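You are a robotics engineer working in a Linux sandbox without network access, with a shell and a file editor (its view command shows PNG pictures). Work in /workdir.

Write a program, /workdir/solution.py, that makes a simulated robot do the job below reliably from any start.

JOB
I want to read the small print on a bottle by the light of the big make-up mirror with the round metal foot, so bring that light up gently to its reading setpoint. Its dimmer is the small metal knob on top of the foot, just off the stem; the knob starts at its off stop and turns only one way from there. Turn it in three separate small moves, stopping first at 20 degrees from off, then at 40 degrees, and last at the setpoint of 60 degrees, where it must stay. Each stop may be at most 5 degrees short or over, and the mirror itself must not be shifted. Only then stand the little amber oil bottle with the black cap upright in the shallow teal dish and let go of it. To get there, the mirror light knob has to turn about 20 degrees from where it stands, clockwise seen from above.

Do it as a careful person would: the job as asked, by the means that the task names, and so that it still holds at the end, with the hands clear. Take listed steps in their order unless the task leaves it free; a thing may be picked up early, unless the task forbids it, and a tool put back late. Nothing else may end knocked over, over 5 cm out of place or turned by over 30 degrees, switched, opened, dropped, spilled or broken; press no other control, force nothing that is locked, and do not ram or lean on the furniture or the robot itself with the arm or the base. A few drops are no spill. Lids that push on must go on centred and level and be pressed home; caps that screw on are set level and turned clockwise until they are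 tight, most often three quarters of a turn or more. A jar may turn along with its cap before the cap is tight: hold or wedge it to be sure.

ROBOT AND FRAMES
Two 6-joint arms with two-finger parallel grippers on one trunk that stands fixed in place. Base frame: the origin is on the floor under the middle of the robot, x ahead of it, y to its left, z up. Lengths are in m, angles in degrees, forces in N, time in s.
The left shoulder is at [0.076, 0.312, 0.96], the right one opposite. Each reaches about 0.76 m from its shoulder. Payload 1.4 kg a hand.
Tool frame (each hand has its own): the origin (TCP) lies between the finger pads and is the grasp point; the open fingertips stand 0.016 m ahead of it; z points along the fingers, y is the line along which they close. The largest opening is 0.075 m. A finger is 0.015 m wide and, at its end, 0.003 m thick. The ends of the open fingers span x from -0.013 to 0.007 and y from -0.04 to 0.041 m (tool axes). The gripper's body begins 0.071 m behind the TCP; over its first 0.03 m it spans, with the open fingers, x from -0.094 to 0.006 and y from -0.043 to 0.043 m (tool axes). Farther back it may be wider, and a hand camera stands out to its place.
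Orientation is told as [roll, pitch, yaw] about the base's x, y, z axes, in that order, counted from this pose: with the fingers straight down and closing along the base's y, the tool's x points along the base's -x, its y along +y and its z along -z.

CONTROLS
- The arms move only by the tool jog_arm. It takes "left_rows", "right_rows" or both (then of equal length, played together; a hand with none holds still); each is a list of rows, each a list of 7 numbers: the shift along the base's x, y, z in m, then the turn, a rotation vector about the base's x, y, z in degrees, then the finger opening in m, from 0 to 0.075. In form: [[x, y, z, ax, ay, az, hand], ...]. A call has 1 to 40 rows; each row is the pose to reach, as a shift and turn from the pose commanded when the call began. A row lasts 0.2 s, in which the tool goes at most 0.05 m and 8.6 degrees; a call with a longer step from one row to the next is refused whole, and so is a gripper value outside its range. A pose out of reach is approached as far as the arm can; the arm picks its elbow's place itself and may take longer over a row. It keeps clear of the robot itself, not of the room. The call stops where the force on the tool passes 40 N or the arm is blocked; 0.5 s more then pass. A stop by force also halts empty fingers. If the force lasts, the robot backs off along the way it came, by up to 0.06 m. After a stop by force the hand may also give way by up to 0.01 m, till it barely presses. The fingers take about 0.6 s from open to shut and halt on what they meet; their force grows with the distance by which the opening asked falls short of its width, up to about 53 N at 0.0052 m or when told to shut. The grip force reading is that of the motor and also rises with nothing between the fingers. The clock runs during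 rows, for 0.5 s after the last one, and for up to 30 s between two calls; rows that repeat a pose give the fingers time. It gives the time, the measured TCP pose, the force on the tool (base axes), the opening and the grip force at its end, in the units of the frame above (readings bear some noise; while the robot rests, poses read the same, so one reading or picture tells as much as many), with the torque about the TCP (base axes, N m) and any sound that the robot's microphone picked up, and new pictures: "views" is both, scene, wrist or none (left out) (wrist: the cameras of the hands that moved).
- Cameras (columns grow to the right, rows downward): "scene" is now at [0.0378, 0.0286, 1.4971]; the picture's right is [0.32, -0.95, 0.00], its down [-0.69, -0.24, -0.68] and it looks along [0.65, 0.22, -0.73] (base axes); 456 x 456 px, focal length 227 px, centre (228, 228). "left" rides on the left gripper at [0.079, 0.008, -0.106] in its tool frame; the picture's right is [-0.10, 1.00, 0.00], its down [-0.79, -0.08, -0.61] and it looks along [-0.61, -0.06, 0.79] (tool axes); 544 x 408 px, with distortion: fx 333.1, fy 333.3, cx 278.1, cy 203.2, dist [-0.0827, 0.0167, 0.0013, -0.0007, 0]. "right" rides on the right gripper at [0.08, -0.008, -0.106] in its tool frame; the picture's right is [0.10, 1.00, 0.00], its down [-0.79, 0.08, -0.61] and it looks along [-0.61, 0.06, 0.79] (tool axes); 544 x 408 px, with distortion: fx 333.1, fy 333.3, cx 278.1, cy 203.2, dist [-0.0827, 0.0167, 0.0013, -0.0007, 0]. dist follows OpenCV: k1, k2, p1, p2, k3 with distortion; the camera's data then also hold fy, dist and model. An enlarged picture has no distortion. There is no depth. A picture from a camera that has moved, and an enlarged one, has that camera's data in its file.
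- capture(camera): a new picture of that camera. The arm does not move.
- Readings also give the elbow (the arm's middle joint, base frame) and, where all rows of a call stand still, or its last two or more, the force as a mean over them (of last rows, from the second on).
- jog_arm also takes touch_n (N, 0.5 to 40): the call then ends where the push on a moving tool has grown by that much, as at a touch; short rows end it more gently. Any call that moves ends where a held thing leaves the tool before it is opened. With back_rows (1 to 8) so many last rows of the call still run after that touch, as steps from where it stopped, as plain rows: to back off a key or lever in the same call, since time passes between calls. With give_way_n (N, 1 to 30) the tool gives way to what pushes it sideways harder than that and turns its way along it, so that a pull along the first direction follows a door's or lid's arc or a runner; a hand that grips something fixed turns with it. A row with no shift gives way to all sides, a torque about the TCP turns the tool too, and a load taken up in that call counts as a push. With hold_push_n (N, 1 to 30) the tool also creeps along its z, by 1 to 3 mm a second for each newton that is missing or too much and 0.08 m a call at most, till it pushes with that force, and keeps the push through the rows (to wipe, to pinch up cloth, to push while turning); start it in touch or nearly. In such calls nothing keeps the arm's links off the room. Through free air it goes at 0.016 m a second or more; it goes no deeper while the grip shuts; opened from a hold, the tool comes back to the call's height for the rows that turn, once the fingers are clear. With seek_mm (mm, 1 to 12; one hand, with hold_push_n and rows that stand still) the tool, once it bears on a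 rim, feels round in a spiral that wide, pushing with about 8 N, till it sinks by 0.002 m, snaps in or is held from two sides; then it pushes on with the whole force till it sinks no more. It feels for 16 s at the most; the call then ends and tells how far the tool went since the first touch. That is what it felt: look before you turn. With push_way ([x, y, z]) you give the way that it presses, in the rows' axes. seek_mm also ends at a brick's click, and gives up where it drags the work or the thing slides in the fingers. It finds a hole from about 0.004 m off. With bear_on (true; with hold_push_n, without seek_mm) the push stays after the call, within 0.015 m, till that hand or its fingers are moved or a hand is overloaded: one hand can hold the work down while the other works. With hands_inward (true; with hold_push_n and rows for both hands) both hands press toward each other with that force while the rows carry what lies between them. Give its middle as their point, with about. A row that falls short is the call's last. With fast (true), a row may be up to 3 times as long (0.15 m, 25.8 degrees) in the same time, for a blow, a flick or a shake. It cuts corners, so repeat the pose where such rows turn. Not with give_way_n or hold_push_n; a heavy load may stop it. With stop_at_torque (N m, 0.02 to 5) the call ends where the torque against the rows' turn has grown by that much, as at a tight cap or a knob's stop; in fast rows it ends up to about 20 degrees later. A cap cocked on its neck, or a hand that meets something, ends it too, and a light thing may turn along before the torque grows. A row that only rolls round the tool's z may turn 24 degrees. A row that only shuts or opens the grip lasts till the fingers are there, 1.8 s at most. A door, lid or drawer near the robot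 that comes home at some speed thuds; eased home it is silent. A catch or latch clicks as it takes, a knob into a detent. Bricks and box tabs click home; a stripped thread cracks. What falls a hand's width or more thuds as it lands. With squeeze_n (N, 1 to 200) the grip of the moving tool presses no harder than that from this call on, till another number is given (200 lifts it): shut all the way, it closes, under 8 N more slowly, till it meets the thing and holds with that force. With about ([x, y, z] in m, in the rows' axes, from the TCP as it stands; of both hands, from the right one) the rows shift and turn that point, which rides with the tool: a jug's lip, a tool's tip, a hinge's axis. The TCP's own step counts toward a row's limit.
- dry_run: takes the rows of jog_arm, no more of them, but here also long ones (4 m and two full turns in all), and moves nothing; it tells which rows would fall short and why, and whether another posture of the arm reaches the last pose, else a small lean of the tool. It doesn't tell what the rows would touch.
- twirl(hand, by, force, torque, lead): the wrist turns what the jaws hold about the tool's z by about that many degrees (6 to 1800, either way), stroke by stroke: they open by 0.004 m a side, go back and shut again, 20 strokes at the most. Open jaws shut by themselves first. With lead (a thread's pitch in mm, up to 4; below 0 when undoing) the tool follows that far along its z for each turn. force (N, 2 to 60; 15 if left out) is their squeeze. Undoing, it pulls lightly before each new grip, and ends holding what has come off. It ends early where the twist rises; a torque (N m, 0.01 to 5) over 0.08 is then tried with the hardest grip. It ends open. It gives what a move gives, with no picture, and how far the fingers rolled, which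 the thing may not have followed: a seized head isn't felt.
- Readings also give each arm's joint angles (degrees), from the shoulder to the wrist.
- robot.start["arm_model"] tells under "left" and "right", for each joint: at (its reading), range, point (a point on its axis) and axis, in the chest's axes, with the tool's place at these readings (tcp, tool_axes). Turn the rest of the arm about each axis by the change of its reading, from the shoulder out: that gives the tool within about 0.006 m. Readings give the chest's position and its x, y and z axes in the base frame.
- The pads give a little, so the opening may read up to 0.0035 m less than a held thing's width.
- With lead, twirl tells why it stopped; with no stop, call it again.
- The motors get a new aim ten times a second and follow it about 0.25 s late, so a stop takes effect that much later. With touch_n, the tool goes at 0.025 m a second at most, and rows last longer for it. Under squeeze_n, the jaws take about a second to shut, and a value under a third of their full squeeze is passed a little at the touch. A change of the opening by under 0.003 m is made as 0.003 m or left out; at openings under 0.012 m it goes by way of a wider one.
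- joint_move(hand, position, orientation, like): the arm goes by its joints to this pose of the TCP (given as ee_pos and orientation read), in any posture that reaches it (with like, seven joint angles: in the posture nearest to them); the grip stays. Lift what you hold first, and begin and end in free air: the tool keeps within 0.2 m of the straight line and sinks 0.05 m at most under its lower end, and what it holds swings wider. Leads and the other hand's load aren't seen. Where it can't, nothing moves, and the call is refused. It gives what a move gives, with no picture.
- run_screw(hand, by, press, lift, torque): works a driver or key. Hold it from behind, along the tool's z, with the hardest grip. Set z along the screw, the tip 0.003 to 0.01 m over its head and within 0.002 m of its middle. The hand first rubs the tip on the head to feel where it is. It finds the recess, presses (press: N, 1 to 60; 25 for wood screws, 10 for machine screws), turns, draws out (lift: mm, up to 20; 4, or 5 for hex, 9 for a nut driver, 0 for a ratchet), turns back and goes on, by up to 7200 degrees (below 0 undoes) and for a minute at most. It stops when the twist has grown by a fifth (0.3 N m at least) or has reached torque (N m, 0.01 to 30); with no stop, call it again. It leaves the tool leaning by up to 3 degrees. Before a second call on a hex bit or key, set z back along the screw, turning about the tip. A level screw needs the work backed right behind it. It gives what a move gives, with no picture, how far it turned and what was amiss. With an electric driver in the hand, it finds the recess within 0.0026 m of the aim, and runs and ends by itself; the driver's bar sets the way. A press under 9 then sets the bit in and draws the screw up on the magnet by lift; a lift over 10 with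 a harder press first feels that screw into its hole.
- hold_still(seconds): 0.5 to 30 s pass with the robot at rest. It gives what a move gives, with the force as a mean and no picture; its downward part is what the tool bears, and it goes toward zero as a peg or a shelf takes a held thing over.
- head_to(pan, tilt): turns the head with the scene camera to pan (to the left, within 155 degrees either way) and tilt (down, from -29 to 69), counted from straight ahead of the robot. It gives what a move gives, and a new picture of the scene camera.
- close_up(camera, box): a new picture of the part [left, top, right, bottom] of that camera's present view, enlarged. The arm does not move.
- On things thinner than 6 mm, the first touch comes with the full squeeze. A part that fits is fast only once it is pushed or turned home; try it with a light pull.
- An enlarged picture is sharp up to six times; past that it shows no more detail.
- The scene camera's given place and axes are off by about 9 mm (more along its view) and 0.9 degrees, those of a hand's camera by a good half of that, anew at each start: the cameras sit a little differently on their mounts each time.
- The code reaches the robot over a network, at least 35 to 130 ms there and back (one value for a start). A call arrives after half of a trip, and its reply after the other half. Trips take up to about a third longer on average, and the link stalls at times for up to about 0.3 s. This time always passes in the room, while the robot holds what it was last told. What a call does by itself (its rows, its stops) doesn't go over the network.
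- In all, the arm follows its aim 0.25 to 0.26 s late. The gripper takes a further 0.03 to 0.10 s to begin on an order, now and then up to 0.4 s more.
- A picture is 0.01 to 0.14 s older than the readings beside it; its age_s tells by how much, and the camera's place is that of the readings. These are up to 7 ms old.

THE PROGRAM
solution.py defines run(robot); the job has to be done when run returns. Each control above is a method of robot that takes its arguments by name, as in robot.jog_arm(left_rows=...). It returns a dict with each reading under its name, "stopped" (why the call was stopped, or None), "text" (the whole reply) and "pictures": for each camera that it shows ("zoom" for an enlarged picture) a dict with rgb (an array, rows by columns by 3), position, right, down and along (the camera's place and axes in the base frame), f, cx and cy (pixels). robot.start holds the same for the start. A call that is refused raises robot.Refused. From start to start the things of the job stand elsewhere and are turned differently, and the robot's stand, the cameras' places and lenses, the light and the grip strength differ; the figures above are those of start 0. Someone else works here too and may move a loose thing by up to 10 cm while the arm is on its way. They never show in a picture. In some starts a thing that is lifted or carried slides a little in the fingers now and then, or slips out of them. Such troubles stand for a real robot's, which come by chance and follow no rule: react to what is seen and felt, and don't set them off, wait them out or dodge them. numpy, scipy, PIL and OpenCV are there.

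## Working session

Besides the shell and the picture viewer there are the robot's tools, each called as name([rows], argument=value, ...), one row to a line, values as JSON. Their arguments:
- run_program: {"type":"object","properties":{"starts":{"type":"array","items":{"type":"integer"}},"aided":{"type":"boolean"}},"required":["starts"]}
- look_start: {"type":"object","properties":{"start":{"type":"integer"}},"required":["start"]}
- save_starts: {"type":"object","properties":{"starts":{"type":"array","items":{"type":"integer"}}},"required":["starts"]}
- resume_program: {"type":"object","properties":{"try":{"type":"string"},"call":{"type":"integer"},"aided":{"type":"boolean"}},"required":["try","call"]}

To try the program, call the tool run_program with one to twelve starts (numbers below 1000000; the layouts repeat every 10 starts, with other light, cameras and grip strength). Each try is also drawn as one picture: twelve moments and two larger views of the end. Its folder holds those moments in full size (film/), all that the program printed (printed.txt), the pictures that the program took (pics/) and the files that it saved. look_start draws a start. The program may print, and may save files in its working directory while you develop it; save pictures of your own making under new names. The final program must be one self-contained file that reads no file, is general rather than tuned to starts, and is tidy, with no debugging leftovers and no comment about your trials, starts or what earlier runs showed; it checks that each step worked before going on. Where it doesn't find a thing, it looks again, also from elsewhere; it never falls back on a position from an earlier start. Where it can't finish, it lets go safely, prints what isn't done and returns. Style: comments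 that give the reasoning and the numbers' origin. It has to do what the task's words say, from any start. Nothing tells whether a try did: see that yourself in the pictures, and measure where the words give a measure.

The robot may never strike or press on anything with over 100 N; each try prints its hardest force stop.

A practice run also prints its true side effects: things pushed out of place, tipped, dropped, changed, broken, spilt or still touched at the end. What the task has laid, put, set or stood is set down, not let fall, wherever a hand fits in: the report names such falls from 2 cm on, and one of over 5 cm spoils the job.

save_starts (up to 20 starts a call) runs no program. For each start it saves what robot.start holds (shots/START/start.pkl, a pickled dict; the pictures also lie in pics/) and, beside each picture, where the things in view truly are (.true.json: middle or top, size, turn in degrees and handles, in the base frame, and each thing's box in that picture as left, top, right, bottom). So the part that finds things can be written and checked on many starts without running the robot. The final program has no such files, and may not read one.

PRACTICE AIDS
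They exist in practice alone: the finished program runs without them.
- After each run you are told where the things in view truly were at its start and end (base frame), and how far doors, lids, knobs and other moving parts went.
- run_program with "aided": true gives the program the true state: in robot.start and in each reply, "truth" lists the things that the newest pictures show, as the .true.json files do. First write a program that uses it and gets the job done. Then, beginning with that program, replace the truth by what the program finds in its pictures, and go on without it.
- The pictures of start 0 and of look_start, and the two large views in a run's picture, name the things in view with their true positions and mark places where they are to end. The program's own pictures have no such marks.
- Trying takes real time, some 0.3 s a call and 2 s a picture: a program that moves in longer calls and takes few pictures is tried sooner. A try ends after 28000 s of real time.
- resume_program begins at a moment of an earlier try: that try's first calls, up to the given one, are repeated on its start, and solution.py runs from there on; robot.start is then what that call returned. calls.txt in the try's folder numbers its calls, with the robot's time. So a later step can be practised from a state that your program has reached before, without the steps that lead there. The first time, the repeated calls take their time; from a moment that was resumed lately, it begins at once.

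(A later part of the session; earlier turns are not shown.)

run_program(starts=[1000,1001,1002,1003,1004,1005,1006,1007,1008,1009])

```text
start 1000: the program ran to its end; ended at 186 s after 162 calls; force stops 0; side effects: none; picture: runs/013_start1000/film.png
truly, at the start (base frame, m): oil dropper bottle middle [0.381, 0.109, 0.94], turned -83.0 degrees; ring dish middle [0.481, 0.136, 0.909], turned -64.0 degrees; white face cloth middle [0.471, 0.362, 0.907], its own corners [[0.339, 0.254, 0.905], [0.343, 0.258, 0.91], [0.637, 0.327, 0.908], [0.633, 0.33, 0.903]], 50% lying open; main cupboard inner door middle [0.388, -0.246, 0.592], turned to 0.0 degrees (shut 0.0, open 100.0); lid middle [0.381, 0.109, 0.974], turned -83.0 degrees; basin plug middle [0.55, 0.567, 0.751], turned -83.0 degrees; main cupboard outer door middle [0.431, -0.611, 0.592], turned to 0.0 degrees (shut 0.0, open 92.0); corner cupboard inner door middle [0.301, 0.495, 0.592], turned to 0.0 degrees (shut 0.0, open 100.0)
truly, at the end (base frame, m): oil dropper bottle middle [0.489, 0.133, 0.944], turned -73.0 degrees; ring dish middle [0.481, 0.136, 0.909], turned -64.0 degrees; white face cloth middle [0.471, 0.362, 0.907], its own corners [[0.339, 0.254, 0.905], [0.343, 0.258, 0.91], [0.637, 0.327, 0.908], [0.633, 0.33, 0.903]], 50% lying open; lid middle [0.489, 0.133, 0.978], turned -73.0 degrees; main cupboard inner door middle [0.388, -0.246, 0.592], turned to 0.0 degrees (shut 0.0, open 100.0); lighted make-up mirror middle [0.719, 0.38, 1.096], turned -89.0 degrees; power flosser middle [0.753, 0.522, 1.036], turned -71.0 degrees; basin plug middle [0.55, 0.567, 0.751], turned -83.0 degrees; lighted mirror head middle [0.719, 0.38, 1.282], turned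 to 29.6 degrees (shut -10.0, open 32.0); top vanity drawer middle [0.515, 0.145, 0.771], slid to 0.0 (shut 0.0, open 0.38); flosser base middle [0.753, 0.522, 0.912], turned -83.0 degrees; flosser base cord middle [0.814, 0.372, 0.999]; soap pump middle [0.74, 0.648, 1.095], slid to -0.0 (shut 0.0, open 0.012); mirror cord middle [0.806, 0.277, 1.041]; hand soap bottle middle [0.742, 0.647, 0.982], turned -63.0 degrees; main cupboard outer door middle [0.431, -0.611, 0.592], turned to 0.0 degrees (shut 0.0, open 92.0)
truly, parts that move: main cupboard inner door turns from 0 (shut) to 100 (open) degrees: 0 at the start, 0 to 0 on the way, 0 at the end; main cupboard outer door turns from 0 (shut) to 92 (open) degrees: 0 at the start, 0 to 0 on the way, 0 at the end; corner cupboard inner door turns from 0 (shut) to 100 (open) degrees: 0 at the start, 0 to 0 on the way, 0 at the end; lighted mirror head turns from -10 (shut) to 32 (open) degrees: 29.6 at the start, 29.6 to 29.6 on the way, 29.6 at the end; top vanity drawer slides from 0 (shut) to 380 (open) mm: 0 at the start, 0 to 0 on the way, 0 at the end; soap pump slides from 0 (shut) to 12 (open) mm: -0 at the start, -0 to -0 on the way, -0 at the end; mirror light knob turns from 0 (shut) to 90 (open) degrees: 0 at the start, 0 to 61.3 on the way, 61.3 at the end; flosser button slides from 0 (shut) to 2 (open) mm: -0 at the start, -0 to -0 on the way, -0 at the end
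The knob has stopped at 19.5 degrees.
The knob has stopped at 39.9 degrees.
The knob has stopped at 61.1 degrees.
The bottle stands in the dish.

start 1001: the program ran to its end; ended at 201 s after 165 calls; force stops 0; side effects: none; picture: runs/013_start1001/film.png
truly, at the start (base frame, m): oil dropper bottle middle [0.413, 0.151, 0.94], turned -83.0 degrees; ring dish middle [0.572, 0.117, 0.909], turned -147.0 degrees; white face cloth middle [0.503, 0.403, 0.907], its own corners [[0.371, 0.295, 0.905], [0.375, 0.3, 0.91], [0.669, 0.368, 0.908], [0.665, 0.371, 0.903]], 50% lying open; main cupboard inner door middle [0.42, -0.205, 0.592], turned to 0.0 degrees (shut 0.0, open 100.0); lid middle [0.413, 0.151, 0.974], turned -83.0 degrees; main cupboard outer door middle [0.463, -0.57, 0.592], turned to 0.0 degrees (shut 0.0, open 92.0)
truly, at the end (base frame, m): oil dropper bottle middle [0.568, 0.116, 0.944], turned -73.0 degrees; ring dish middle [0.572, 0.117, 0.909], turned -147.0 degrees; white face cloth middle [0.503, 0.403, 0.907], its own corners [[0.371, 0.295, 0.905], [0.375, 0.3, 0.91], [0.669, 0.368, 0.908], [0.665, 0.371, 0.903]], 50% lying open; main cupboard inner door middle [0.42, -0.205, 0.592], turned to 0.0 degrees (shut 0.0, open 100.0); lid middle [0.568, 0.116, 0.978], turned -73.0 degrees; lighted make-up mirror middle [0.751, 0.421, 1.096], turned -89.0 degrees; top vanity drawer middle [0.547, 0.186, 0.771], slid to 0.0 (shut 0.0, open 0.38); lighted mirror head middle [0.751, 0.421, 1.282], turned to 29.6 degrees (shut -10.0, open 32.0); basin plug middle [0.582, 0.609, 0.751], turned -83.0 degrees; power flosser middle [0.785, 0.563, 1.036], turned -71.0 degrees; main cupboard outer door middle [0.463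, -0.57, 0.592], turned to 0.0 degrees (shut 0.0, open 92.0); mirror cord middle [0.838, 0.318, 1.041]; flosser base middle [0.785, 0.563, 0.912], turned -83.0 degrees
truly, parts that move: main cupboard inner door turns from 0 (shut) to 100 (open) degrees: 0 at the start, 0 to 0 on the way, 0 at the end; main cupboard outer door turns from 0 (shut) to 92 (open) degrees: 0 at the start, 0 to 0 on the way, 0 at the end; top vanity drawer slides from 0 (shut) to 380 (open) mm: 0 at the start, 0 to 0 on the way, 0 at the end; lighted mirror head turns from -10 (shut) to 32 (open) degrees: 29.6 at the start, 29.6 to 29.6 on the way, 29.6 at the end; mirror light knob turns from 0 (shut) to 90 (open) degrees: 0 at the start, 0 to 61.6 on the way, 61.6 at the end; flosser button slides from 0 (shut) to 2 (open) mm: -0 at the start, -0 to -0 on the way, -0 at the end; soap pump slides from 0 (shut) to 12 (open) mm: -0 at the start, -0 to -0 on the way, -0 at the end; second vanity drawer slides from 0 (shut) to 380 (open) mm: 0 at the start, 0 to 0 on the way, 0 at the end
The knob has stopped at 20.3 degrees.
The knob has stopped at 41.6 degrees.
The knob has stopped at 61.4 degrees.
The bottle stands in the dish.

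start 1002: the program ran to its end; ended at 452 s after 329 calls; force stops 0; side effects: none; picture: runs/013_start1002/film.png
truly, at the start (base frame, m): oil dropper bottle middle [0.596, 0.085, 0.94], turned -51.0 degrees; ring dish middle [0.689, 0.241, 0.909], turned -62.0 degrees; white face cloth middle [0.538, 0.347, 0.907], its own corners [[0.484, 0.185, 0.905], [0.485, 0.191, 0.91], [0.696, 0.405, 0.908], [0.692, 0.405, 0.903]], 50% lying open; corner cupboard inner door middle [0.323, 0.368, 0.592], turned to 0.0 degrees (shut 0.0, open 100.0); lid middle [0.596, 0.085, 0.974], turned -51.0 degrees; top vanity drawer middle [0.691, 0.186, 0.771], slid to 0.0 (shut 0.0, open 0.38)
truly, at the end (base frame, m): oil dropper bottle middle [0.7, 0.237, 0.944], turned -39.0 degrees; ring dish middle [0.689, 0.24, 0.909], turned -62.0 degrees; white face cloth middle [0.538, 0.347, 0.907], its own corners [[0.484, 0.185, 0.905], [0.485, 0.191, 0.91], [0.696, 0.405, 0.908], [0.692, 0.405, 0.903]], 50% lying open; lid middle [0.7, 0.237, 0.978], turned -39.0 degrees; basin plug middle [0.495, 0.562, 0.751], turned -51.0 degrees; lighted make-up mirror middle [0.738, 0.494, 1.096], turned -57.0 degrees; power flosser middle [0.691, 0.632, 1.036], turned -39.0 degrees; hand soap bottle middle [0.615, 0.733, 0.982], turned -31.0 degrees; lighted mirror head middle [0.738, 0.494, 1.282], turned to 29.6 degrees (shut -10.0, open 32.0)
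truly, parts that move: corner cupboard inner door turns from 0 (shut) to 100 (open) degrees: 0 at the start, 0 to 0 on the way, 0 at the end; top vanity drawer slides from 0 (shut) to 380 (open) mm: 0 at the start, 0 to 0 on the way, 0 at the end; soap pump slides from 0 (shut) to 12 (open) mm: -0 at the start, -0 to -0 on the way, -0 at the end; corner tap lever turns from 0 (shut) to 24 (open) degrees: -0 at the start, -0 to -0 on the way, -0 at the end; lighted mirror head turns from -10 (shut) to 32 (open) degrees: 29.6 at the start, 29.6 to 29.6 on the way, 29.6 at the end; mirror light knob turns from 0 (shut) to 90 (open) degrees: 0 at the start, 0 to 60.5 on the way, 60.5 at the end; flosser button slides from 0 (shut) to 2 (open) mm: -0 at the start, -0 to -0 on the way, -0 at the end; second vanity drawer slides from 0 (shut) to 380 (open) mm: 0 at the start, 0 to 0 on the way, 0 at the end
The knob has stopped at 19.9 degrees.
The knob has stopped at 39.7 degrees.
The knob has stopped at 60.1 degrees.
Starting over with the bottle: the arm was stopped (stopped in row 7 (left hand): the held thing left the tool; the commanded pose is now the measured one).
Starting over with the bottle: the dish is too far for this grip.
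Starting over with the bottle: the dish is too far for this grip.
Starting over with the bottle: the arm was stopped (stopped in row 6 (left hand): the held thing left the tool; the commanded pose is now the measured one).
The bottle stands in the dish.

start 1003: the program ran to its end; ended at 213 s after 173 calls; force stops 0; side effects: none; picture: runs/013_start1003/film.png
truly, at the start (base frame, m): oil dropper bottle middle [0.375, 0.135, 0.94], turned -89.0 degrees; ring dish middle [0.521, 0.14, 0.909], turned 23.0 degrees; white face cloth middle [0.489, 0.378, 0.907], its own corners [[0.348, 0.283, 0.905], [0.352, 0.287, 0.91], [0.651, 0.327, 0.908], [0.647, 0.33, 0.903]], 50% lying open; basin plug middle [0.61, -0.538, 0.751], turned -89.0 degrees; bandage box middle [0.646, -0.03, 0.951], turned -89.0 degrees; wrapped bandage middle [0.651, -0.028, 0.944], its own corners [[0.609, -0.014, 0.902], [0.609, -0.044, 0.902], [0.681, -0.043, 0.996], [0.68, -0.013, 0.996]], 68% lying open; main tap lever middle [0.776, -0.391, 1.01], turned to -0.0 degrees (shut 0.0, open 24.0); swab jar middle [0.799, -0.201, 0.955], turned -89.0 degrees; tall pad jar middle [0.807, -0.296, 0.985], turned -89.0 degrees; swab jar lid middle [0.799, -0.201, 1.026], turned -89.0 degrees; main cupboard inner door middle [0.347, -0.219, 0.592], turned to 0.0 degrees (shut 0.0, open 100.0); lid middle [0.375, 0.135, 0.974], turned -89.0 degrees; tall pad jar lid middle [0.807, -0.296, 1.081], turned -89.0 degrees; white stand mirror middle [0.777, -0.065, 1.054], turned -83.0 degrees; main cupboard outer door middle [0.355, -0.587, 0.592], turned to 0.0 degrees (shut 0.0, open 92.0)
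truly, at the end (base frame, m): oil dropper bottle middle [0.521, 0.142, 0.944], turned -81.0 degrees; ring dish middle [0.521, 0.14, 0.909], turned 23.0 degrees; white face cloth middle [0.489, 0.378, 0.907], its own corners [[0.348, 0.283, 0.905], [0.352, 0.287, 0.91], [0.651, 0.327, 0.908], [0.647, 0.33, 0.903]], 50% lying open; lid middle [0.521, 0.142, 0.978], turned -81.0 degrees; basin plug middle [0.61, -0.538, 0.751], turned -89.0 degrees; bandage box middle [0.646, -0.03, 0.951], turned -89.0 degrees; wrapped bandage middle [0.651, -0.028, 0.944], its own corners [[0.609, -0.014, 0.902], [0.609, -0.044, 0.902], [0.681, -0.043, 0.996], [0.68, -0.013, 0.996]], 68% lying open; main tap lever middle [0.776, -0.391, 1.01], turned to -0.0 degrees (shut 0.0, open 24.0); swab jar middle [0.799, -0.201, 0.955], turned -89.0 degrees; tall pad jar middle [0.807, -0.296, 0.985], turned -89.0 degrees; swab jar lid middle [0.799, -0.201, 1.026], turned -89.0 degrees; main cupboard inner door middle [0.347, -0.219, 0.592], turned to 0.0 degrees (shut 0.0, open 100.0); lighted make-up mirror middle [0.737, 0.371, 1.096], turned -94.0 degrees; tall pad jar lid middle [0.807, -0.296, 1.081], turned -89.0 degrees; white stand mirror middle [0.777, -0.065, 1.054], turned -83.0 degrees; top vanity drawer middle [0.512, 0.157, 0.771], slid to 0.0 (shut 0.0, open 0.38)
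truly, parts that move: main tap lever turns from 0 (shut) to 24 (open) degrees: -0 at the start, -0 to -0 on the way, -0 at the end; main cupboard inner door turns from 0 (shut) to 100 (open) degrees: 0 at the start, 0 to 0 on the way, 0 at the end; main cupboard outer door turns from 0 (shut) to 92 (open) degrees: 0 at the start, 0 to 0 on the way, 0 at the end; top vanity drawer slides from 0 (shut) to 380 (open) mm: 0 at the start, 0 to 0 on the way, 0 at the end; mirror light knob turns from 0 (shut) to 90 (open) degrees: 0 at the start, 0 to 60.5 on the way, 60.5 at the end; flosser button slides from 0 (shut) to 2 (open) mm: -0 at the start, -0 to -0 on the way, -0 at the end; lighted mirror head turns from -10 (shut) to 32 (open) degrees: 29.6 at the start, 29.6 to 29.6 on the way, 29.6 at the end; soap pump slides from 0 (shut) to 12 (open) mm: -0 at the start, -0 to -0 on the way, -0 at the end
The knob has stopped at 20.3 degrees.
The knob has stopped at 40.9 degrees.
The knob has stopped at 60.5 degrees.
The bottle stands in the dish.

start 1004: the program ran to its end; ended at 195 s after 157 calls; force stops 0; side effects: none; picture: runs/013_start1004/film.png
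truly, at the start (base frame, m): oil dropper bottle middle [0.375, 0.093, 0.94], turned -87.0 degrees; ring dish middle [0.527, 0.062, 0.909], turned 21.0 degrees; bandage box middle [0.652, -0.061, 0.951], turned -87.0 degrees; wrapped bandage middle [0.657, -0.06, 0.944], its own corners [[0.614, -0.047, 0.902], [0.616, -0.077, 0.902], [0.687, -0.073, 0.996], [0.686, -0.043, 0.996]], 68% lying open; white face cloth middle [0.479, 0.34, 0.907], its own corners [[0.342, 0.239, 0.905], [0.346, 0.244, 0.91], [0.643, 0.295, 0.908], [0.639, 0.298, 0.903]], 50% lying open; main cupboard inner door middle [0.361, -0.263, 0.592], turned to 0.0 degrees (shut 0.0, open 100.0); swab jar middle [0.811, -0.226, 0.955], turned -87.0 degrees; basin plug middle [0.636, -0.571, 0.751], turned -87.0 degrees; tall pad jar middle [0.824, -0.321, 0.985], turned -87.0 degrees; main tap lever middle [0.796, -0.417, 1.01], turned to -0.0 degrees (shut 0.0, open 24.0); swab jar lid middle [0.811, -0.226, 1.026], turned -87.0 degrees; white stand mirror middle [0.784, -0.091, 1.054], turned -81.0 degrees; tall pad jar lid middle [0.824, -0.321, 1.081], turned -87.0 degrees; lid middle [0.375, 0.093, 0.974], turned -87.0 degrees; top vanity drawer middle [0.511, 0.12, 0.771], slid to 0.0 (shut 0.0, open 0.38); basin plug middle [0.57, 0.54, 0.751], turned -87.0 degrees
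truly, at the end (base frame, m): oil dropper bottle middle [0.531, 0.061, 0.944], turned -81.0 degrees; ring dish middle [0.527, 0.062, 0.909], turned 21.0 degrees; white face cloth middle [0.479, 0.34, 0.907], its own corners [[0.342, 0.239, 0.905], [0.346, 0.244, 0.91], [0.643, 0.295, 0.908], [0.639, 0.298, 0.903]], 50% lying open; bandage box middle [0.652, -0.061, 0.951], turned -87.0 degrees; wrapped bandage middle [0.657, -0.06, 0.944], its own corners [[0.614, -0.047, 0.902], [0.616, -0.077, 0.902], [0.687, -0.073, 0.996], [0.686, -0.043, 0.996]], 68% lying open; wrapped bandage middle [0.663, -0.061, 0.949], its own corners [[0.625, -0.049, 0.902], [0.627, -0.079, 0.902], [0.69, -0.075, 1.004], [0.688, -0.045, 1.004]], 60% lying open; wrapped bandage middle [0.669, -0.059, 0.954], its own corners [[0.637, -0.046, 0.902], [0.639, -0.076, 0.902], [0.692, -0.073, 1.01], [0.69, -0.043, 1.01]], 49% lying open; wrapped bandage middle [0.676, -0.059, 0.958], its own corners [[0.652, -0.045, 0.902], [0.654, -0.075, 0.902], [0.694, -0.073, 1.017], [0.692, -0.043, 1.017]], 42% lying open; main cupboard inner door middle [0.361, -0.263, 0.592], turned to 0.0 degrees (shut 0.0, open 100.0); swab jar middle [0.811, -0.226, 0.955], turned -87.0 degrees; basin plug middle [0.636, -0.571, 0.751], turned -87.0 degrees; tall pad jar middle [0.824, -0.321, 0.985], turned -87.0 degrees; main tap lever middle [0.796, -0.417, 1.01], turned to -0.0 degrees (shut 0.0, open 24.0); lighted make-up mirror middle [0.728, 0.343, 1.096], turned -92.0 degrees; swab jar lid middle [0.811, -0.226, 1.026], turned -87.0 degrees; white stand mirror middle [0.784, -0.091, 1.054], turned -81.0 degrees
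truly, parts that move: main cupboard inner door turns from 0 (shut) to 100 (open) degrees: 0 at the start, 0 to 0 on the way, 0 at the end; main tap lever turns from 0 (shut) to 24 (open) degrees: -0 at the start, -0 to -0 on the way, -0 at the end; top vanity drawer slides from 0 (shut) to 380 (open) mm: 0 at the start, 0 to 0 on the way, 0 at the end; mirror light knob turns from 0 (shut) to 90 (open) degrees: 0 at the start, 0 to 61.2 on the way, 61.2 at the end; flosser button slides from 0 (shut) to 2 (open) mm: -0 at the start, -0 to -0 on the way, -0 at the end; lighted mirror head turns from -10 (shut) to 32 (open) degrees: 29.6 at the start, 29.6 to 29.6 on the way, 29.6 at the end; soap pump slides from 0 (shut) to 12 (open) mm: -0 at the start, -0 to -0 on the way, -0 at the end
The knob has stopped at 20.5 degrees.
The knob has stopped at 40.4 degrees.
The knob has stopped at 60.8 degrees.
The bottle stands in the dish.

start 1005: the program ran to its end; ended at 200 s after 166 calls; force stops 0; side effects: none; picture: runs/013_start1005/film.png
truly, at the start (base frame, m): mirror light knob middle [0.676, 0.383, 0.955], turned to 0.0 degrees (shut 0.0, open 90.0); oil dropper bottle middle [0.385, 0.105, 0.94], turned -83.0 degrees; ring dish middle [0.523, 0.08, 0.909], turned 64.0 degrees; white face cloth middle [0.476, 0.358, 0.907], its own corners [[0.344, 0.249, 0.905], [0.348, 0.254, 0.91], [0.641, 0.323, 0.908], [0.637, 0.325, 0.903]], 50% lying open; main cupboard inner door middle [0.392, -0.251, 0.592], turned to 0.0 degrees (shut 0.0, open 100.0); lid middle [0.385, 0.105, 0.974], turned -83.0 degrees; basin plug middle [0.555, 0.563, 0.751], turned -83.0 degrees
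truly, at the end (base frame, m): mirror light knob middle [0.676, 0.383, 0.955], turned to 61.6 degrees (shut 0.0, open 90.0); oil dropper bottle middle [0.53, 0.077, 0.944], turned -78.0 degrees; ring dish middle [0.523, 0.08, 0.909], turned 64.0 degrees; white face cloth middle [0.476, 0.358, 0.907], its own corners [[0.344, 0.249, 0.905], [0.348, 0.254, 0.91], [0.641, 0.323, 0.908], [0.637, 0.325, 0.903]], 50% lying open; main cupboard inner door middle [0.392, -0.251, 0.592], turned to 0.0 degrees (shut 0.0, open 100.0); lighted make-up mirror middle [0.723, 0.375, 1.096], turned -89.0 degrees; lid middle [0.53, 0.077, 0.978], turned -78.0 degrees; power flosser middle [0.758, 0.517, 1.036], turned -71.0 degrees; basin plug middle [0.555, 0.563, 0.751], turned -83.0 degrees; lighted mirror head middle [0.723, 0.375, 1.282], turned to 29.6 degrees (shut -10.0, open 32.0); flosser base middle [0.758, 0.517, 0.912], turned -83.0 degrees; top vanity drawer middle [0.519, 0.14, 0.771], slid to 0.0 (shut 0.0, open 0.38); soap pump middle [0.745, 0.643, 1.095], slid to -0.0 (shut 0.0, open 0.012); flosser base cord middle [0.818, 0.367, 0.999]; hand soap bottle middle [0.747, 0.643, 0.982], turned -63.0 degrees; mirror cord middle [0.811, 0.273, 1.041]
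truly, parts that move: mirror light knob turns from 0 (shut) to 90 (open) degrees: 0 at the start, 0 to 61.6 on the way, 61.6 at the end; main cupboard inner door turns from 0 (shut) to 100 (open) degrees: 0 at the start, 0 to 0 on the way, 0 at the end; lighted mirror head turns from -10 (shut) to 32 (open) degrees: 29.6 at the start, 29.6 to 29.6 on the way, 29.6 at the end; top vanity drawer slides from 0 (shut) to 380 (open) mm: 0 at the start, 0 to 0 on the way, 0 at the end; soap pump slides from 0 (shut) to 12 (open) mm: -0 at the start, -0 to -0 on the way, -0 at the end; flosser button slides from 0 (shut) to 2 (open) mm: -0 at the start, -0 to -0 on the way, -0 at the end; corner tap lever turns from 0 (shut) to 24 (open) degrees: -0 at the start, -0 to -0 on the way, -0 at the end; second vanity drawer slides from 0 (shut) to 380 (open) mm: 0 at the start, 0 to 0 on the way, 0 at the end
The knob has stopped at 21.3 degrees.
The knob has stopped at 40.4 degrees.
The knob has stopped at 61.5 degrees.
The bottle stands in the dish.

start 1006: the program ran to its end; ended at 203 s after 171 calls; force stops 0; side effects: none; picture: runs/013_start1006/film.png
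truly, at the start (base frame, m): oil dropper bottle middle [0.408, 0.151, 0.94], turned -84.0 degrees; ring dish middle [0.508, 0.224, 0.909], turned -6.0 degrees; white face cloth middle [0.501, 0.403, 0.907], its own corners [[0.368, 0.296, 0.905], [0.372, 0.301, 0.91], [0.666, 0.366, 0.908], [0.662, 0.369, 0.903]], 50% lying open; main cupboard inner door middle [0.411, -0.204, 0.592], turned to 0.0 degrees (shut 0.0, open 100.0); lid middle [0.408, 0.151, 0.974], turned -84.0 degrees; main cupboard outer door middle [0.45, -0.57, 0.592], turned to 0.0 degrees (shut 0.0, open 92.0)
truly, at the end (base frame, m): mirror light knob middle [0.702, 0.426, 0.955], turned to 60.2 degrees (shut 0.0, open 90.0); oil dropper bottle middle [0.513, 0.225, 0.944], turned -66.0 degrees; ring dish middle [0.508, 0.224, 0.909], turned -6.0 degrees; white face cloth middle [0.501, 0.403, 0.907], its own corners [[0.368, 0.296, 0.905], [0.372, 0.301, 0.91], [0.666, 0.366, 0.908], [0.662, 0.369, 0.903]], 50% lying open; lid middle [0.513, 0.225, 0.978], turned -66.0 degrees; main cupboard inner door middle [0.411, -0.204, 0.592], turned to 0.0 degrees (shut 0.0, open 100.0); lighted make-up mirror middle [0.749, 0.418, 1.096], turned -89.0 degrees; top vanity drawer middle [0.542, 0.185, 0.771], slid to 0.0 (shut 0.0, open 0.38); lighted mirror head middle [0.749, 0.418, 1.282], turned to 29.6 degrees (shut -10.0, open 32.0); power flosser middle [0.785, 0.559, 1.036], turned -72.0 degrees; main cupboard outer door middle [0.45, -0.57, 0.592], turned to 0.0 degrees (shut 0.0, open 92.0); mirror cord middle [0.835, 0.314, 1.041]; flosser base middle [0.785, 0.559, 0.912], turned -84.0 degrees; flosser base cord middle [0.844, 0.409, 0.999]
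truly, parts that move: main cupboard inner door turns from 0 (shut) to 100 (open) degrees: 0 at the start, 0 to 0 on the way, 0 at the end; main cupboard outer door turns from 0 (shut) to 92 (open) degrees: 0 at the start, 0 to 0 on the way, 0 at the end; top vanity drawer slides from 0 (shut) to 380 (open) mm: 0 at the start, 0 to 0 on the way, 0 at the end; lighted mirror head turns from -10 (shut) to 32 (open) degrees: 29.6 at the start, 29.6 to 29.6 on the way, 29.6 at the end; mirror light knob turns from 0 (shut) to 90 (open) degrees: 0 at the start, 0 to 60.2 on the way, 60.2 at the end; flosser button slides from 0 (shut) to 2 (open) mm: -0 at the start, -0 to -0 on the way, -0 at the end; soap pump slides from 0 (shut) to 12 (open) mm: -0 at the start, -0 to -0 on the way, -0 at the end; second vanity drawer slides from 0 (shut) to 380 (open) mm: 0 at the start, 0 to 0 on the way, 0 at the end
The knob has stopped at 20.4 degrees.
The knob has stopped at 42.1 degrees.
The knob has stopped at 59.8 degrees.
The bottle stands in the dish.

start 1007: the program ran to its end; ended at 246 s after 195 calls; force stops 0; side effects: none; picture: runs/013_start1007/film.png
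truly, at the start (base frame, m): oil dropper bottle middle [0.377, 0.072, 0.94], turned -89.0 degrees; ring dish middle [0.488, 0.139, 0.909], turned -44.0 degrees; bandage box middle [0.649, -0.092, 0.951], turned -89.0 degrees; wrapped bandage middle [0.654, -0.091, 0.944], its own corners [[0.611, -0.077, 0.902], [0.612, -0.107, 0.902], [0.684, -0.105, 0.996], [0.683, -0.075, 0.996]], 68% lying open; wrapped bandage middle [0.66, -0.093, 0.949], its own corners [[0.623, -0.079, 0.902], [0.623, -0.109, 0.902], [0.686, -0.107, 1.004], [0.685, -0.077, 1.004]], 60% lying open; swab jar middle [0.802, -0.263, 0.955], turned -89.0 degrees; white face cloth middle [0.491, 0.315, 0.907], its own corners [[0.35, 0.22, 0.905], [0.354, 0.224, 0.91], [0.653, 0.265, 0.908], [0.649, 0.267, 0.903]], 50% lying open; main cupboard inner door middle [0.35, -0.282, 0.592], turned to 0.0 degrees (shut 0.0, open 100.0); tall pad jar middle [0.811, -0.359, 0.985], turned -89.0 degrees; swab jar lid middle [0.802, -0.263, 1.026], turned -89.0 degrees; white stand mirror middle [0.78, -0.127, 1.054], turned -83.0 degrees; tall pad jar lid middle [0.811, -0.359, 1.081], turned -89.0 degrees; lid middle [0.377, 0.072, 0.974], turned -89.0 degrees; top vanity drawer middle [0.514, 0.095, 0.771], slid to 0.0 (shut 0.0, open 0.38)
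truly, at the end (base frame, m): oil dropper bottle middle [0.491, 0.13, 0.944], turned -70.0 degrees; ring dish middle [0.488, 0.139, 0.909], turned -44.0 degrees; white face cloth middle [0.491, 0.315, 0.907], its own corners [[0.35, 0.22, 0.905], [0.354, 0.224, 0.91], [0.653, 0.265, 0.908], [0.649, 0.267, 0.903]], 50% lying open; bandage box middle [0.649, -0.092, 0.951], turned -89.0 degrees; wrapped bandage middle [0.654, -0.091, 0.944], its own corners [[0.611, -0.077, 0.902], [0.612, -0.107, 0.902], [0.684, -0.105, 0.996], [0.683, -0.075, 0.996]], 68% lying open; wrapped bandage middle [0.66, -0.093, 0.949], its own corners [[0.623, -0.079, 0.902], [0.623, -0.109, 0.902], [0.686, -0.107, 1.004], [0.685, -0.077, 1.004]], 60% lying open; lid middle [0.491, 0.13, 0.978], turned -70.0 degrees; swab jar middle [0.802, -0.263, 0.955], turned -89.0 degrees; main cupboard inner door middle [0.35, -0.282, 0.592], turned to 0.0 degrees (shut 0.0, open 100.0); tall pad jar middle [0.811, -0.359, 0.985], turned -89.0 degrees; swab jar lid middle [0.802, -0.263, 1.026], turned -89.0 degrees; white stand mirror middle [0.78, -0.127, 1.054], turned -83.0 degrees; main tap lever middle [0.779, -0.453, 1.01], turned to -0.0 degrees (shut 0.0, open 24.0); lighted make-up mirror middle [0.739, 0.309, 1.096], turned -94.0 degrees; tall pad jar lid middle [0.811, -0.359, 1.081], turned -89.0 degrees; basin plug middle [0.589, 0.512, 0.751], turned -89.0 degrees
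truly, parts that move: main cupboard inner door turns from 0 (shut) to 100 (open) degrees: 0 at the start, 0 to 0 on the way, 0 at the end; top vanity drawer slides from 0 (shut) to 380 (open) mm: 0 at the start, 0 to 0 on the way, 0 at the end; main tap lever turns from 0 (shut) to 24 (open) degrees: -0 at the start, -0 to -0 on the way, -0 at the end; mirror light knob turns from 0 (shut) to 90 (open) degrees: 0 at the start, 0 to 60.9 on the way, 60.9 at the end; flosser button slides from 0 (shut) to 2 (open) mm: -0 at the start, -0 to -0 on the way, -0 at the end; lighted mirror head turns from -10 (shut) to 32 (open) degrees: 29.6 at the start, 29.6 to 29.6 on the way, 29.6 at the end; soap pump slides from 0 (shut) to 12 (open) mm: -0 at the start, -0 to -0 on the way, -0 at the end; second vanity drawer slides from 0 (shut) to 380 (open) mm: 0 at the start, 0 to 0 on the way, 0 at the end
The knob has stopped at 20.4 degrees.
The knob has stopped at 40.0 degrees.
The knob has stopped at 60.5 degrees.
Starting over with the bottle: the arm was stopped (stopped in row 7 (left hand): the held thing left the tool; the commanded pose is now the measured one).
The bottle stands in the dish.

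start 1008: the program ran to its end; ended at 206 s after 176 calls; force stops 0; side effects: none; picture: runs/013_start1008/film.png
truly, at the start (base frame, m): oil dropper bottle middle [0.399, 0.058, 0.94], turned -97.0 degrees; ring dish middle [0.521, 0.013, 0.909], turned -128.0 degrees; white face cloth middle [0.545, 0.283, 0.907], its own corners [[0.392, 0.209, 0.905], [0.397, 0.212, 0.91], [0.698, 0.21, 0.908], [0.695, 0.213, 0.903]], 50% lying open; lid middle [0.399, 0.058, 0.974], turned -97.0 degrees; main cupboard inner door middle [0.322, -0.289, 0.592], turned to 0.0 degrees (shut 0.0, open 100.0); bandage box middle [0.644, -0.142, 0.951], turned -97.0 degrees; wrapped bandage middle [0.65, -0.142, 0.944], its own corners [[0.609, -0.122, 0.902], [0.606, -0.152, 0.902], [0.677, -0.16, 0.996], [0.68, -0.131, 0.996]], 68% lying open; corner cupboard inner door middle [0.411, 0.452, 0.592], turned to 0.0 degrees (shut 0.0, open 100.0); top vanity drawer middle [0.537, 0.061, 0.771], slid to 0.0 (shut 0.0, open 0.38); swab jar middle [0.771, -0.333, 0.955], turned -97.0 degrees; white stand mirror middle [0.769, -0.196, 1.054], turned -91.0 degrees; basin plug middle [0.537, -0.641, 0.751], turned -97.0 degrees; swab jar lid middle [0.771, -0.333, 1.026], turned -97.0 degrees; tall pad jar middle [0.767, -0.429, 0.985], turned -97.0 degrees; main tap lever middle [0.722, -0.518, 1.01], turned to -0.0 degrees (shut 0.0, open 24.0); tall pad jar lid middle [0.767, -0.429, 1.081], turned -97.0 degrees
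truly, at the end (base frame, m): oil dropper bottle middle [0.532, 0.013, 0.944], turned -93.0 degrees; ring dish middle [0.521, 0.013, 0.909], turned -128.0 degrees; white face cloth middle [0.545, 0.283, 0.907], its own corners [[0.392, 0.209, 0.905], [0.397, 0.212, 0.91], [0.698, 0.21, 0.908], [0.695, 0.213, 0.903]], 50% lying open; main cupboard inner door middle [0.322, -0.289, 0.592], turned to 0.0 degrees (shut 0.0, open 100.0); bandage box middle [0.644, -0.142, 0.951], turned -97.0 degrees; wrapped bandage middle [0.65, -0.142, 0.944], its own corners [[0.609, -0.122, 0.902], [0.606, -0.152, 0.902], [0.677, -0.16, 0.996], [0.68, -0.131, 0.996]], 68% lying open; lid middle [0.532, 0.013, 0.978], turned -93.0 degrees; swab jar middle [0.771, -0.333, 0.955], turned -97.0 degrees; white stand mirror middle [0.769, -0.196, 1.054], turned -91.0 degrees; basin plug middle [0.537, -0.641, 0.751], turned -97.0 degrees; top vanity drawer middle [0.537, 0.061, 0.771], slid to 0.0 (shut 0.0, open 0.38); swab jar lid middle [0.771, -0.333, 1.026], turned -97.0 degrees; tall pad jar middle [0.767, -0.429, 0.985], turned -97.0 degrees; main tap lever middle [0.722, -0.518, 1.01], turned to -0.0 degrees (shut 0.0, open 24.0); lighted make-up mirror middle [0.79, 0.242, 1.096], turned -102.0 degrees; tall pad jar lid middle [0.767, -0.429, 1.081], turned -97.0 degrees
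truly, parts that move: main cupboard inner door turns from 0 (shut) to 100 (open) degrees: 0 at the start, 0 to 0 on the way, 0 at the end; corner cupboard inner door turns from 0 (shut) to 100 (open) degrees: 0 at the start, 0 to 0 on the way, 0 at the end; top vanity drawer slides from 0 (shut) to 380 (open) mm: 0 at the start, 0 to 0 on the way, 0 at the end; main tap lever turns from 0 (shut) to 24 (open) degrees: -0 at the start, -0 to -0 on the way, -0 at the end; mirror light knob turns from 0 (shut) to 90 (open) degrees: 0 at the start, 0 to 60.2 on the way, 60.2 at the end; flosser button slides from 0 (shut) to 2 (open) mm: -0 at the start, -0 to -0 on the way, -0 at the end; lighted mirror head turns from -10 (shut) to 32 (open) degrees: 29.6 at the start, 29.6 to 29.6 on the way, 29.6 at the end; soap pump slides from 0 (shut) to 12 (open) mm: -0 at the start, -0 to -0 on the way, -0 at the end
The knob has stopped at 20.0 degrees.
The knob has stopped at 41.8 degrees.
The knob has stopped at 60.2 degrees.
The bottle stands in the dish.

start 1009: the program ran to its end; ended at 201 s after 166 calls; force stops 0; side effects: none; picture: runs/013_start1009/film.png
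truly, at the start (base frame, m): oil dropper bottle middle [0.39, 0.053, 0.94], turned -90.0 degrees; ring dish middle [0.568, 0.061, 0.909], turned 177.0 degrees; bandage box middle [0.657, -0.118, 0.951], turned -90.0 degrees; wrapped bandage middle [0.663, -0.117, 0.944], its own corners [[0.62, -0.102, 0.902], [0.62, -0.132, 0.902], [0.692, -0.132, 0.996], [0.692, -0.102, 0.996]], 68% lying open; swab jar middle [0.806, -0.293, 0.955], turned -90.0 degrees; main cupboard inner door middle [0.354, -0.301, 0.592], turned to 0.0 degrees (shut 0.0, open 100.0); white stand mirror middle [0.787, -0.157, 1.054], turned -84.0 degrees; swab jar lid middle [0.806, -0.293, 1.026], turned -90.0 degrees; tall pad jar middle [0.813, -0.389, 0.985], turned -90.0 degrees; white face cloth middle [0.51, 0.293, 0.907], its own corners [[0.366, 0.201, 0.905], [0.37, 0.205, 0.91], [0.67, 0.238, 0.908], [0.666, 0.241, 0.903]], 50% lying open; main tap lever middle [0.779, -0.482, 1.01], turned to -0.0 degrees (shut 0.0, open 24.0); tall pad jar lid middle [0.813, -0.389, 1.081], turned -90.0 degrees; lid middle [0.39, 0.053, 0.974], turned -90.0 degrees; top vanity drawer middle [0.527, 0.072, 0.771], slid to 0.0 (shut 0.0, open 0.38)
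truly, at the end (base frame, m): oil dropper bottle middle [0.574, 0.058, 0.944], turned -77.0 degrees; ring dish middle [0.568, 0.061, 0.909], turned 177.0 degrees; white face cloth middle [0.51, 0.293, 0.907], its own corners [[0.366, 0.201, 0.905], [0.37, 0.205, 0.91], [0.67, 0.238, 0.908], [0.666, 0.241, 0.903]], 50% lying open; bandage box middle [0.657, -0.118, 0.951], turned -90.0 degrees; wrapped bandage middle [0.663, -0.117, 0.944], its own corners [[0.62, -0.102, 0.902], [0.62, -0.132, 0.902], [0.692, -0.132, 0.996], [0.692, -0.102, 0.996]], 68% lying open; swab jar middle [0.806, -0.293, 0.955], turned -90.0 degrees; main cupboard inner door middle [0.354, -0.301, 0.592], turned to 0.0 degrees (shut 0.0, open 100.0); white stand mirror middle [0.787, -0.157, 1.054], turned -84.0 degrees; swab jar lid middle [0.806, -0.293, 1.026], turned -90.0 degrees; tall pad jar middle [0.813, -0.389, 0.985], turned -90.0 degrees; main tap lever middle [0.779, -0.482, 1.01], turned to -0.0 degrees (shut 0.0, open 24.0); tall pad jar lid middle [0.813, -0.389, 1.081], turned -90.0 degrees; lid middle [0.574, 0.058, 0.978], turned -77.0 degrees; lighted make-up mirror middle [0.758, 0.281, 1.096], turned -96.0 degrees; basin plug middle [0.613, 0.487, 0.751], turned -90.0 degrees; top vanity drawer middle [0.527, 0.072, 0.771], slid to 0.0 (shut 0.0, open 0.38)
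truly, parts that move: main cupboard inner door turns from 0 (shut) to 100 (open) degrees: 0 at the start, 0 to 0 on the way, 0 at the end; main tap lever turns from 0 (shut) to 24 (open) degrees: -0 at the start, -0 to -0 on the way, -0 at the end; top vanity drawer slides from 0 (shut) to 380 (open) mm: 0 at the start, 0 to 0 on the way, 0 at the end; mirror light knob turns from 0 (shut) to 90 (open) degrees: 0 at the start, 0 to 60.7 on the way, 60.7 at the end; flosser button slides from 0 (shut) to 2 (open) mm: -0 at the start, -0 to -0 on the way, -0 at the end; lighted mirror head turns from -10 (shut) to 32 (open) degrees: 29.6 at the start, 29.6 to 29.6 on the way, 29.6 at the end; soap pump slides from 0 (shut) to 12 (open) mm: -0 at the start, -0 to -0 on the way, -0 at the end; second vanity drawer slides from 0 (shut) to 380 (open) mm: 0 at the start, 0 to 0 on the way, 0 at the end
The knob has stopped at 21.0 degrees.
The knob has stopped at 40.1 degrees.
The knob has stopped at 60.7 degrees.
The bottle stands in the dish.
```

```bash
cd /workdir && wc -l src/*.py && cat build.sh && cat src/e_bottle.py
```

```text
  259 src/a_head.py
  223 src/b_arm.py
  131 src/b_find.py
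  182 src/c_mirror.py
  192 src/d_knob.py
   39 src/dev.py
  208 src/e_bottle.py
 1234 total
cd /workdir; F="src/a_head.py src/b_arm.py src/b_find.py src/c_mirror.py src/d_knob.py src/e_bottle.py"
if [ "$1" = final ]; then cat $F | grep -v '#DEV' | python3 -c "import sys,re; print(re.sub(r'\n{4,}','\n\n\n',sys.stdin.read()),end='')" > solution.py; else cat $F src/dev.py > solution.py; fi
python3 -c "import solution"


# ------------------------------------------------------------------ the bottle

class Bottle(RoundThing):
    """Base, label, shoulder and cap of the oil bottle, measured in close pictures."""

    circles = [(0.0155, 0.001, 0, 65), (0.016, 0.005, 0, 60), (0.016, 0.0399, 0, 65),
               (0.0116, 0.0648, 0, 65), (0.0101, 0.0827, 180, 65)]
    flanks = [(0.016, 0.003, 0.016, 0.042), (0.0149, 0.046, 0.0103, 0.056), (0.0116, 0.066, 0.0116, 0.080)]
    middle, half_view, least_strength = 0.04, 0.08, 0.55


GRIP_HEIGHT = 0.038  # the pads then lie on the straight wall, and their tips stay above the dish's rim
CARRY_GAP = 0.036    # under the carried bottle: twice the rim's height, and still no real fall
RELEASE_OPENING = 0.056


def see_bottle(hand, bottle, far):
    """The hand camera's View, moved so that the upright bottle lies on it, or None.

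    far allows for the scene camera's error of some centimetres.
    """
    view = hand.look(bottle.centre, 0.16 if far else 0.09)
    REC.append(("bottle", view.__dict__.copy(), bottle.__dict__.copy(), hand_state(hand), far))  #DEV
    before = view.axes
    strength = fit_body(view, bottle.body_edges(view.eye), bottle.centre, reach=12 if far else 9, rolls=(-5, -2.5, 0, 2.5, 5),
                        nearer=np.linspace(-1, 1, 5) * (0.035 if far else 0.012))
    DRAW([view], bottle)  #DEV
    # A round thing does not tell from which side it is seen, so the camera keeps its heading.
    view.follow(bottle.origin, np.r_[0, 0, turn_between(before, view.axes)[2], 0, 0, 0])
    log("   bottle s %.2f" % strength, "turn", (turn_between(before, view.axes) @ turn(azimuth_of(view.axes[:, 2]) * UP)).round(1), "shift", ((hand.place(hand.whole).eye - view.eye) * 1000).round(1))  #DEV
    return view if strength > bottle.least_strength else None


class Carrier:
    """Takes the bottle by its body, with the fingers slanted so that the palm clears the cap."""

    def __init__(self, hand, bottle, dish):
        self.hand, self.bottle, self.dish = hand, bottle, dish
        self.foot = None  # the middle of the held bottle's base, in the tool frame
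        self.floor = COUNTER_Z  # the counter's height as the hand reckons it
        self.slant = self.choose_slant()

    def axes_at(self, place, slant):
        return tool_axes(slant, azimuth_of(place - self.hand.shoulder))

    def serves(self, place, slant, elbow):
        """Whether the bottle can be carried to a place and set down with this slant and the elbow bent that much."""
        return all(self.hand.elbow_at(place + (GRIP_HEIGHT + up) * UP, self.axes_at(place, slant)) > elbow
                   for up in (0, CARRY_GAP))

    def choose_slant(self):
        """More slant reaches farther but brings the camera down: at 60 degrees it is 25 mm over the counter."""
        for elbow, slants in ((45, (40, 45, 50)), (25, (50, 55, 60))):
            for slant in slants:
                if self.serves(self.bottle.origin, slant, elbow) and self.serves(self.dish, slant, elbow):
                    return slant
        raise Unfinished("the bottle or the dish is out of reach")

    def grip_pose(self, back=0.0, up=0.0):
        place = self.bottle.origin
        way = heading(azimuth_of(place - self.hand.shoulder))
        return place - back * way + (GRIP_HEIGHT + up) * UP, self.axes_at(place, self.slant)

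    def track(self, far=False):
        view = see_bottle(self.hand, self.bottle, far)
        if view is None:
            raise Lost("the bottle is not where it was")
        self.hand.adopt(view, self.bottle)
        log("      origin", self.bottle.origin, "TRUE", getattr(self.hand.robot, "known", {}).get("oil dropper bottle", {}).get("centre"))  #DEV

    def go_to(self, back, up, within):
        for _ in range(4):
            self.hand.settle(*self.grip_pose(back, up), within)
            self.track()
            if np.linalg.norm(self.hand.pose()[0] - self.grip_pose(back, up)[0]) < 2 * within:
                return
        raise Lost("the fingers do not get to the bottle")

    def pick_up(self):
        hand = self.hand
        # From each of these the bottle shows between the fingers, whose tips stay above its cap.
        hand.move(*hand.easiest([(self.grip_pose(back, up)[0], self.axes_at(self.bottle.origin, slant))
                                 for back, up, slant in ((0.07, 0.10, 30), (0.09, 0.09, 38), (0.12, 0.08, 46), (0.14, 0.075, 54))]))
        self.track(far=True)
        self.go_to(0.045, 0.035, within=0.005)
        self.go_to(0.0, 0.0, within=0.002)
        hand.set_fingers(0.0, squeeze_n=25)  # ample for 50 g of glass
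        position, axes = hand.pose()
        self.foot = (self.bottle.origin - position) @ axes
        self.floor = self.bottle.origin[2]
        self.check_hold()
        self.carry_to(self.bottle.origin)

    @property
    def holding(self):
        return self.hand.opening == 0 and abs(self.hand.width - 0.031) < 0.004  # the body's width less the pads' give

    def check_hold(self):
        if not self.holding:
            raise Lost("the bottle is not in the fingers")

    def held_origin(self):
        position, axes = self.hand.pose()
        return position + axes @ self.foot

    def carry_to(self, place):
        """Brings the held bottle over a place, then looks how it sits in the fingers."""
        hand = self.hand
        axes = self.axes_at(place, self.slant)
        hand.settle(np.r_[place[:2], self.floor + CARRY_GAP] - axes @ self.foot, axes, within=0.004)
        self.check_hold()
        held = Bottle(self.held_origin())
        view = see_bottle(hand, held, far=False)
        if view is not None:
            foot = hand.mount + (held.origin - view.eye) @ view.axes @ hand.camera_axes.T
            log("      foot", (self.foot * 1000).round(1), (foot * 1000).round(1), hand.width)  #DEV
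            self.foot = foot

    def find_dish_again(self):
        hand = self.hand
        near = [(middle - 0.19, middle + 0.19) for middle in self.dish[:2]]
        view = hand.look(self.dish, 0.3)
        REC.append(("dish", view.__dict__.copy(), self.dish, hand_state(hand)))  #DEV
        dish = find_dish(view, near)
        return look_for_dish(hand.robot) if dish is None else dish

    def put_in_dish(self):
        for _ in range(5):
            self.carry_to(self.dish)
            dish = self.find_dish_again()
            if dish is None:  # the hand itself may hide it
                self.carry_to(self.dish + [0.0, 0.10, 0.0])
                dish = look_for_dish(self.hand.robot)
            if dish is None:
                raise Lost("the dish is not where it was")
            self.dish = dish
            if not self.serves(dish - 0.01 * heading(azimuth_of(dish - self.hand.shoulder)), self.slant, 20):
                raise Lost("the dish is too far for this grip")
            log("      dish", dish, self.held_origin())  #DEV
            if np.linalg.norm((dish - self.held_origin())[:2]) < 0.012:  # its flat floor leaves 30 mm
                return
        raise Lost("the bottle does not get over the dish")

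    def let_go(self):
        """Sets down what is held, opens the fingers and draws them back along their length."""
        hand = self.hand
        if hand.opening == 0 and hand.width > 0.01:  # a bottle that has slid may hang by its neck
            with contextlib.suppress(Lost):
                self.lower()
        hand.set_fingers(max(hand.opening, RELEASE_OPENING))
        position, axes = hand.pose()
        if position[2] < 1.0:
            hand.move(position - 0.09 * axes[:, 2], axes, step=0.012)
        hand.set_fingers(OPEN)

    def lower(self):
        """Lowers the bottle till it stands. Friction holds the free arm up to 8 mm above its aim;
        at 14 mm the bottle is bearing, with about 5 N."""
        hand = self.hand
        for _ in range(25):
            log("      down %.1f %.1f" % ((hand.aim[0] - hand.read_pose()[0])[2] * 1000, (self.held_origin()[2] - self.floor) * 1000))  #DEV
            if (hand.read_pose()[0] - hand.aim[0])[2] > 0.014:
                break
            hand.nudge(-0.004 * UP, step=0.002)
        hand.nudge(0.008 * UP, step=0.004)  # or the hand would dip as it lets go


def stand_bottle(hand):
    """Each round begins with a look at both things, which is also the check on the round before."""
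    robot = hand.robot
    hand.set_fingers(OPEN)
    for tries_left in range(5, -1, -1):
        dish = search(hand, "the teal dish", lambda: look_for_dish(robot))
        bottle = search(hand, "the upright oil bottle", lambda: look_for(robot, Bottle))
        log("scene", dish, bottle.origin)  #DEV
        if np.linalg.norm((bottle.origin - dish)[:2]) < 0.028:  # wholly on the flat floor
            print("The bottle stands in the dish.")
            return
        if not tries_left:
            raise Unfinished("the bottle is not in the dish after five tries")
        carrier = Carrier(hand, bottle, dish)
        try:
            carrier.pick_up()
            carrier.put_in_dish()
        except Lost as why:
            print(f"Starting over with the bottle: {why}.")
            if carrier.holding:
                with contextlib.suppress(Lost):
                    carrier.carry_to(bottle.origin)  # where it stood there is room for it
        finally:
            carrier.let_go()


# ------------------------------------------------------------------ the job

def run(robot):
    robot = Spy(robot)  #DEV
    hand = Hand(robot, "left")
    steps = [(set_dimmer, "bringing the light to its setpoint"), (stand_bottle, "standing the bottle in the dish")]
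    for number, (step, _) in enumerate(steps):
        try:
            step(hand)
        except (Unfinished, robot.Refused) as why:
            print(f"Not done: {', '.join(name for _, name in steps[number:])}. Reason: {why}.")
            break
    dump()  #DEV
```

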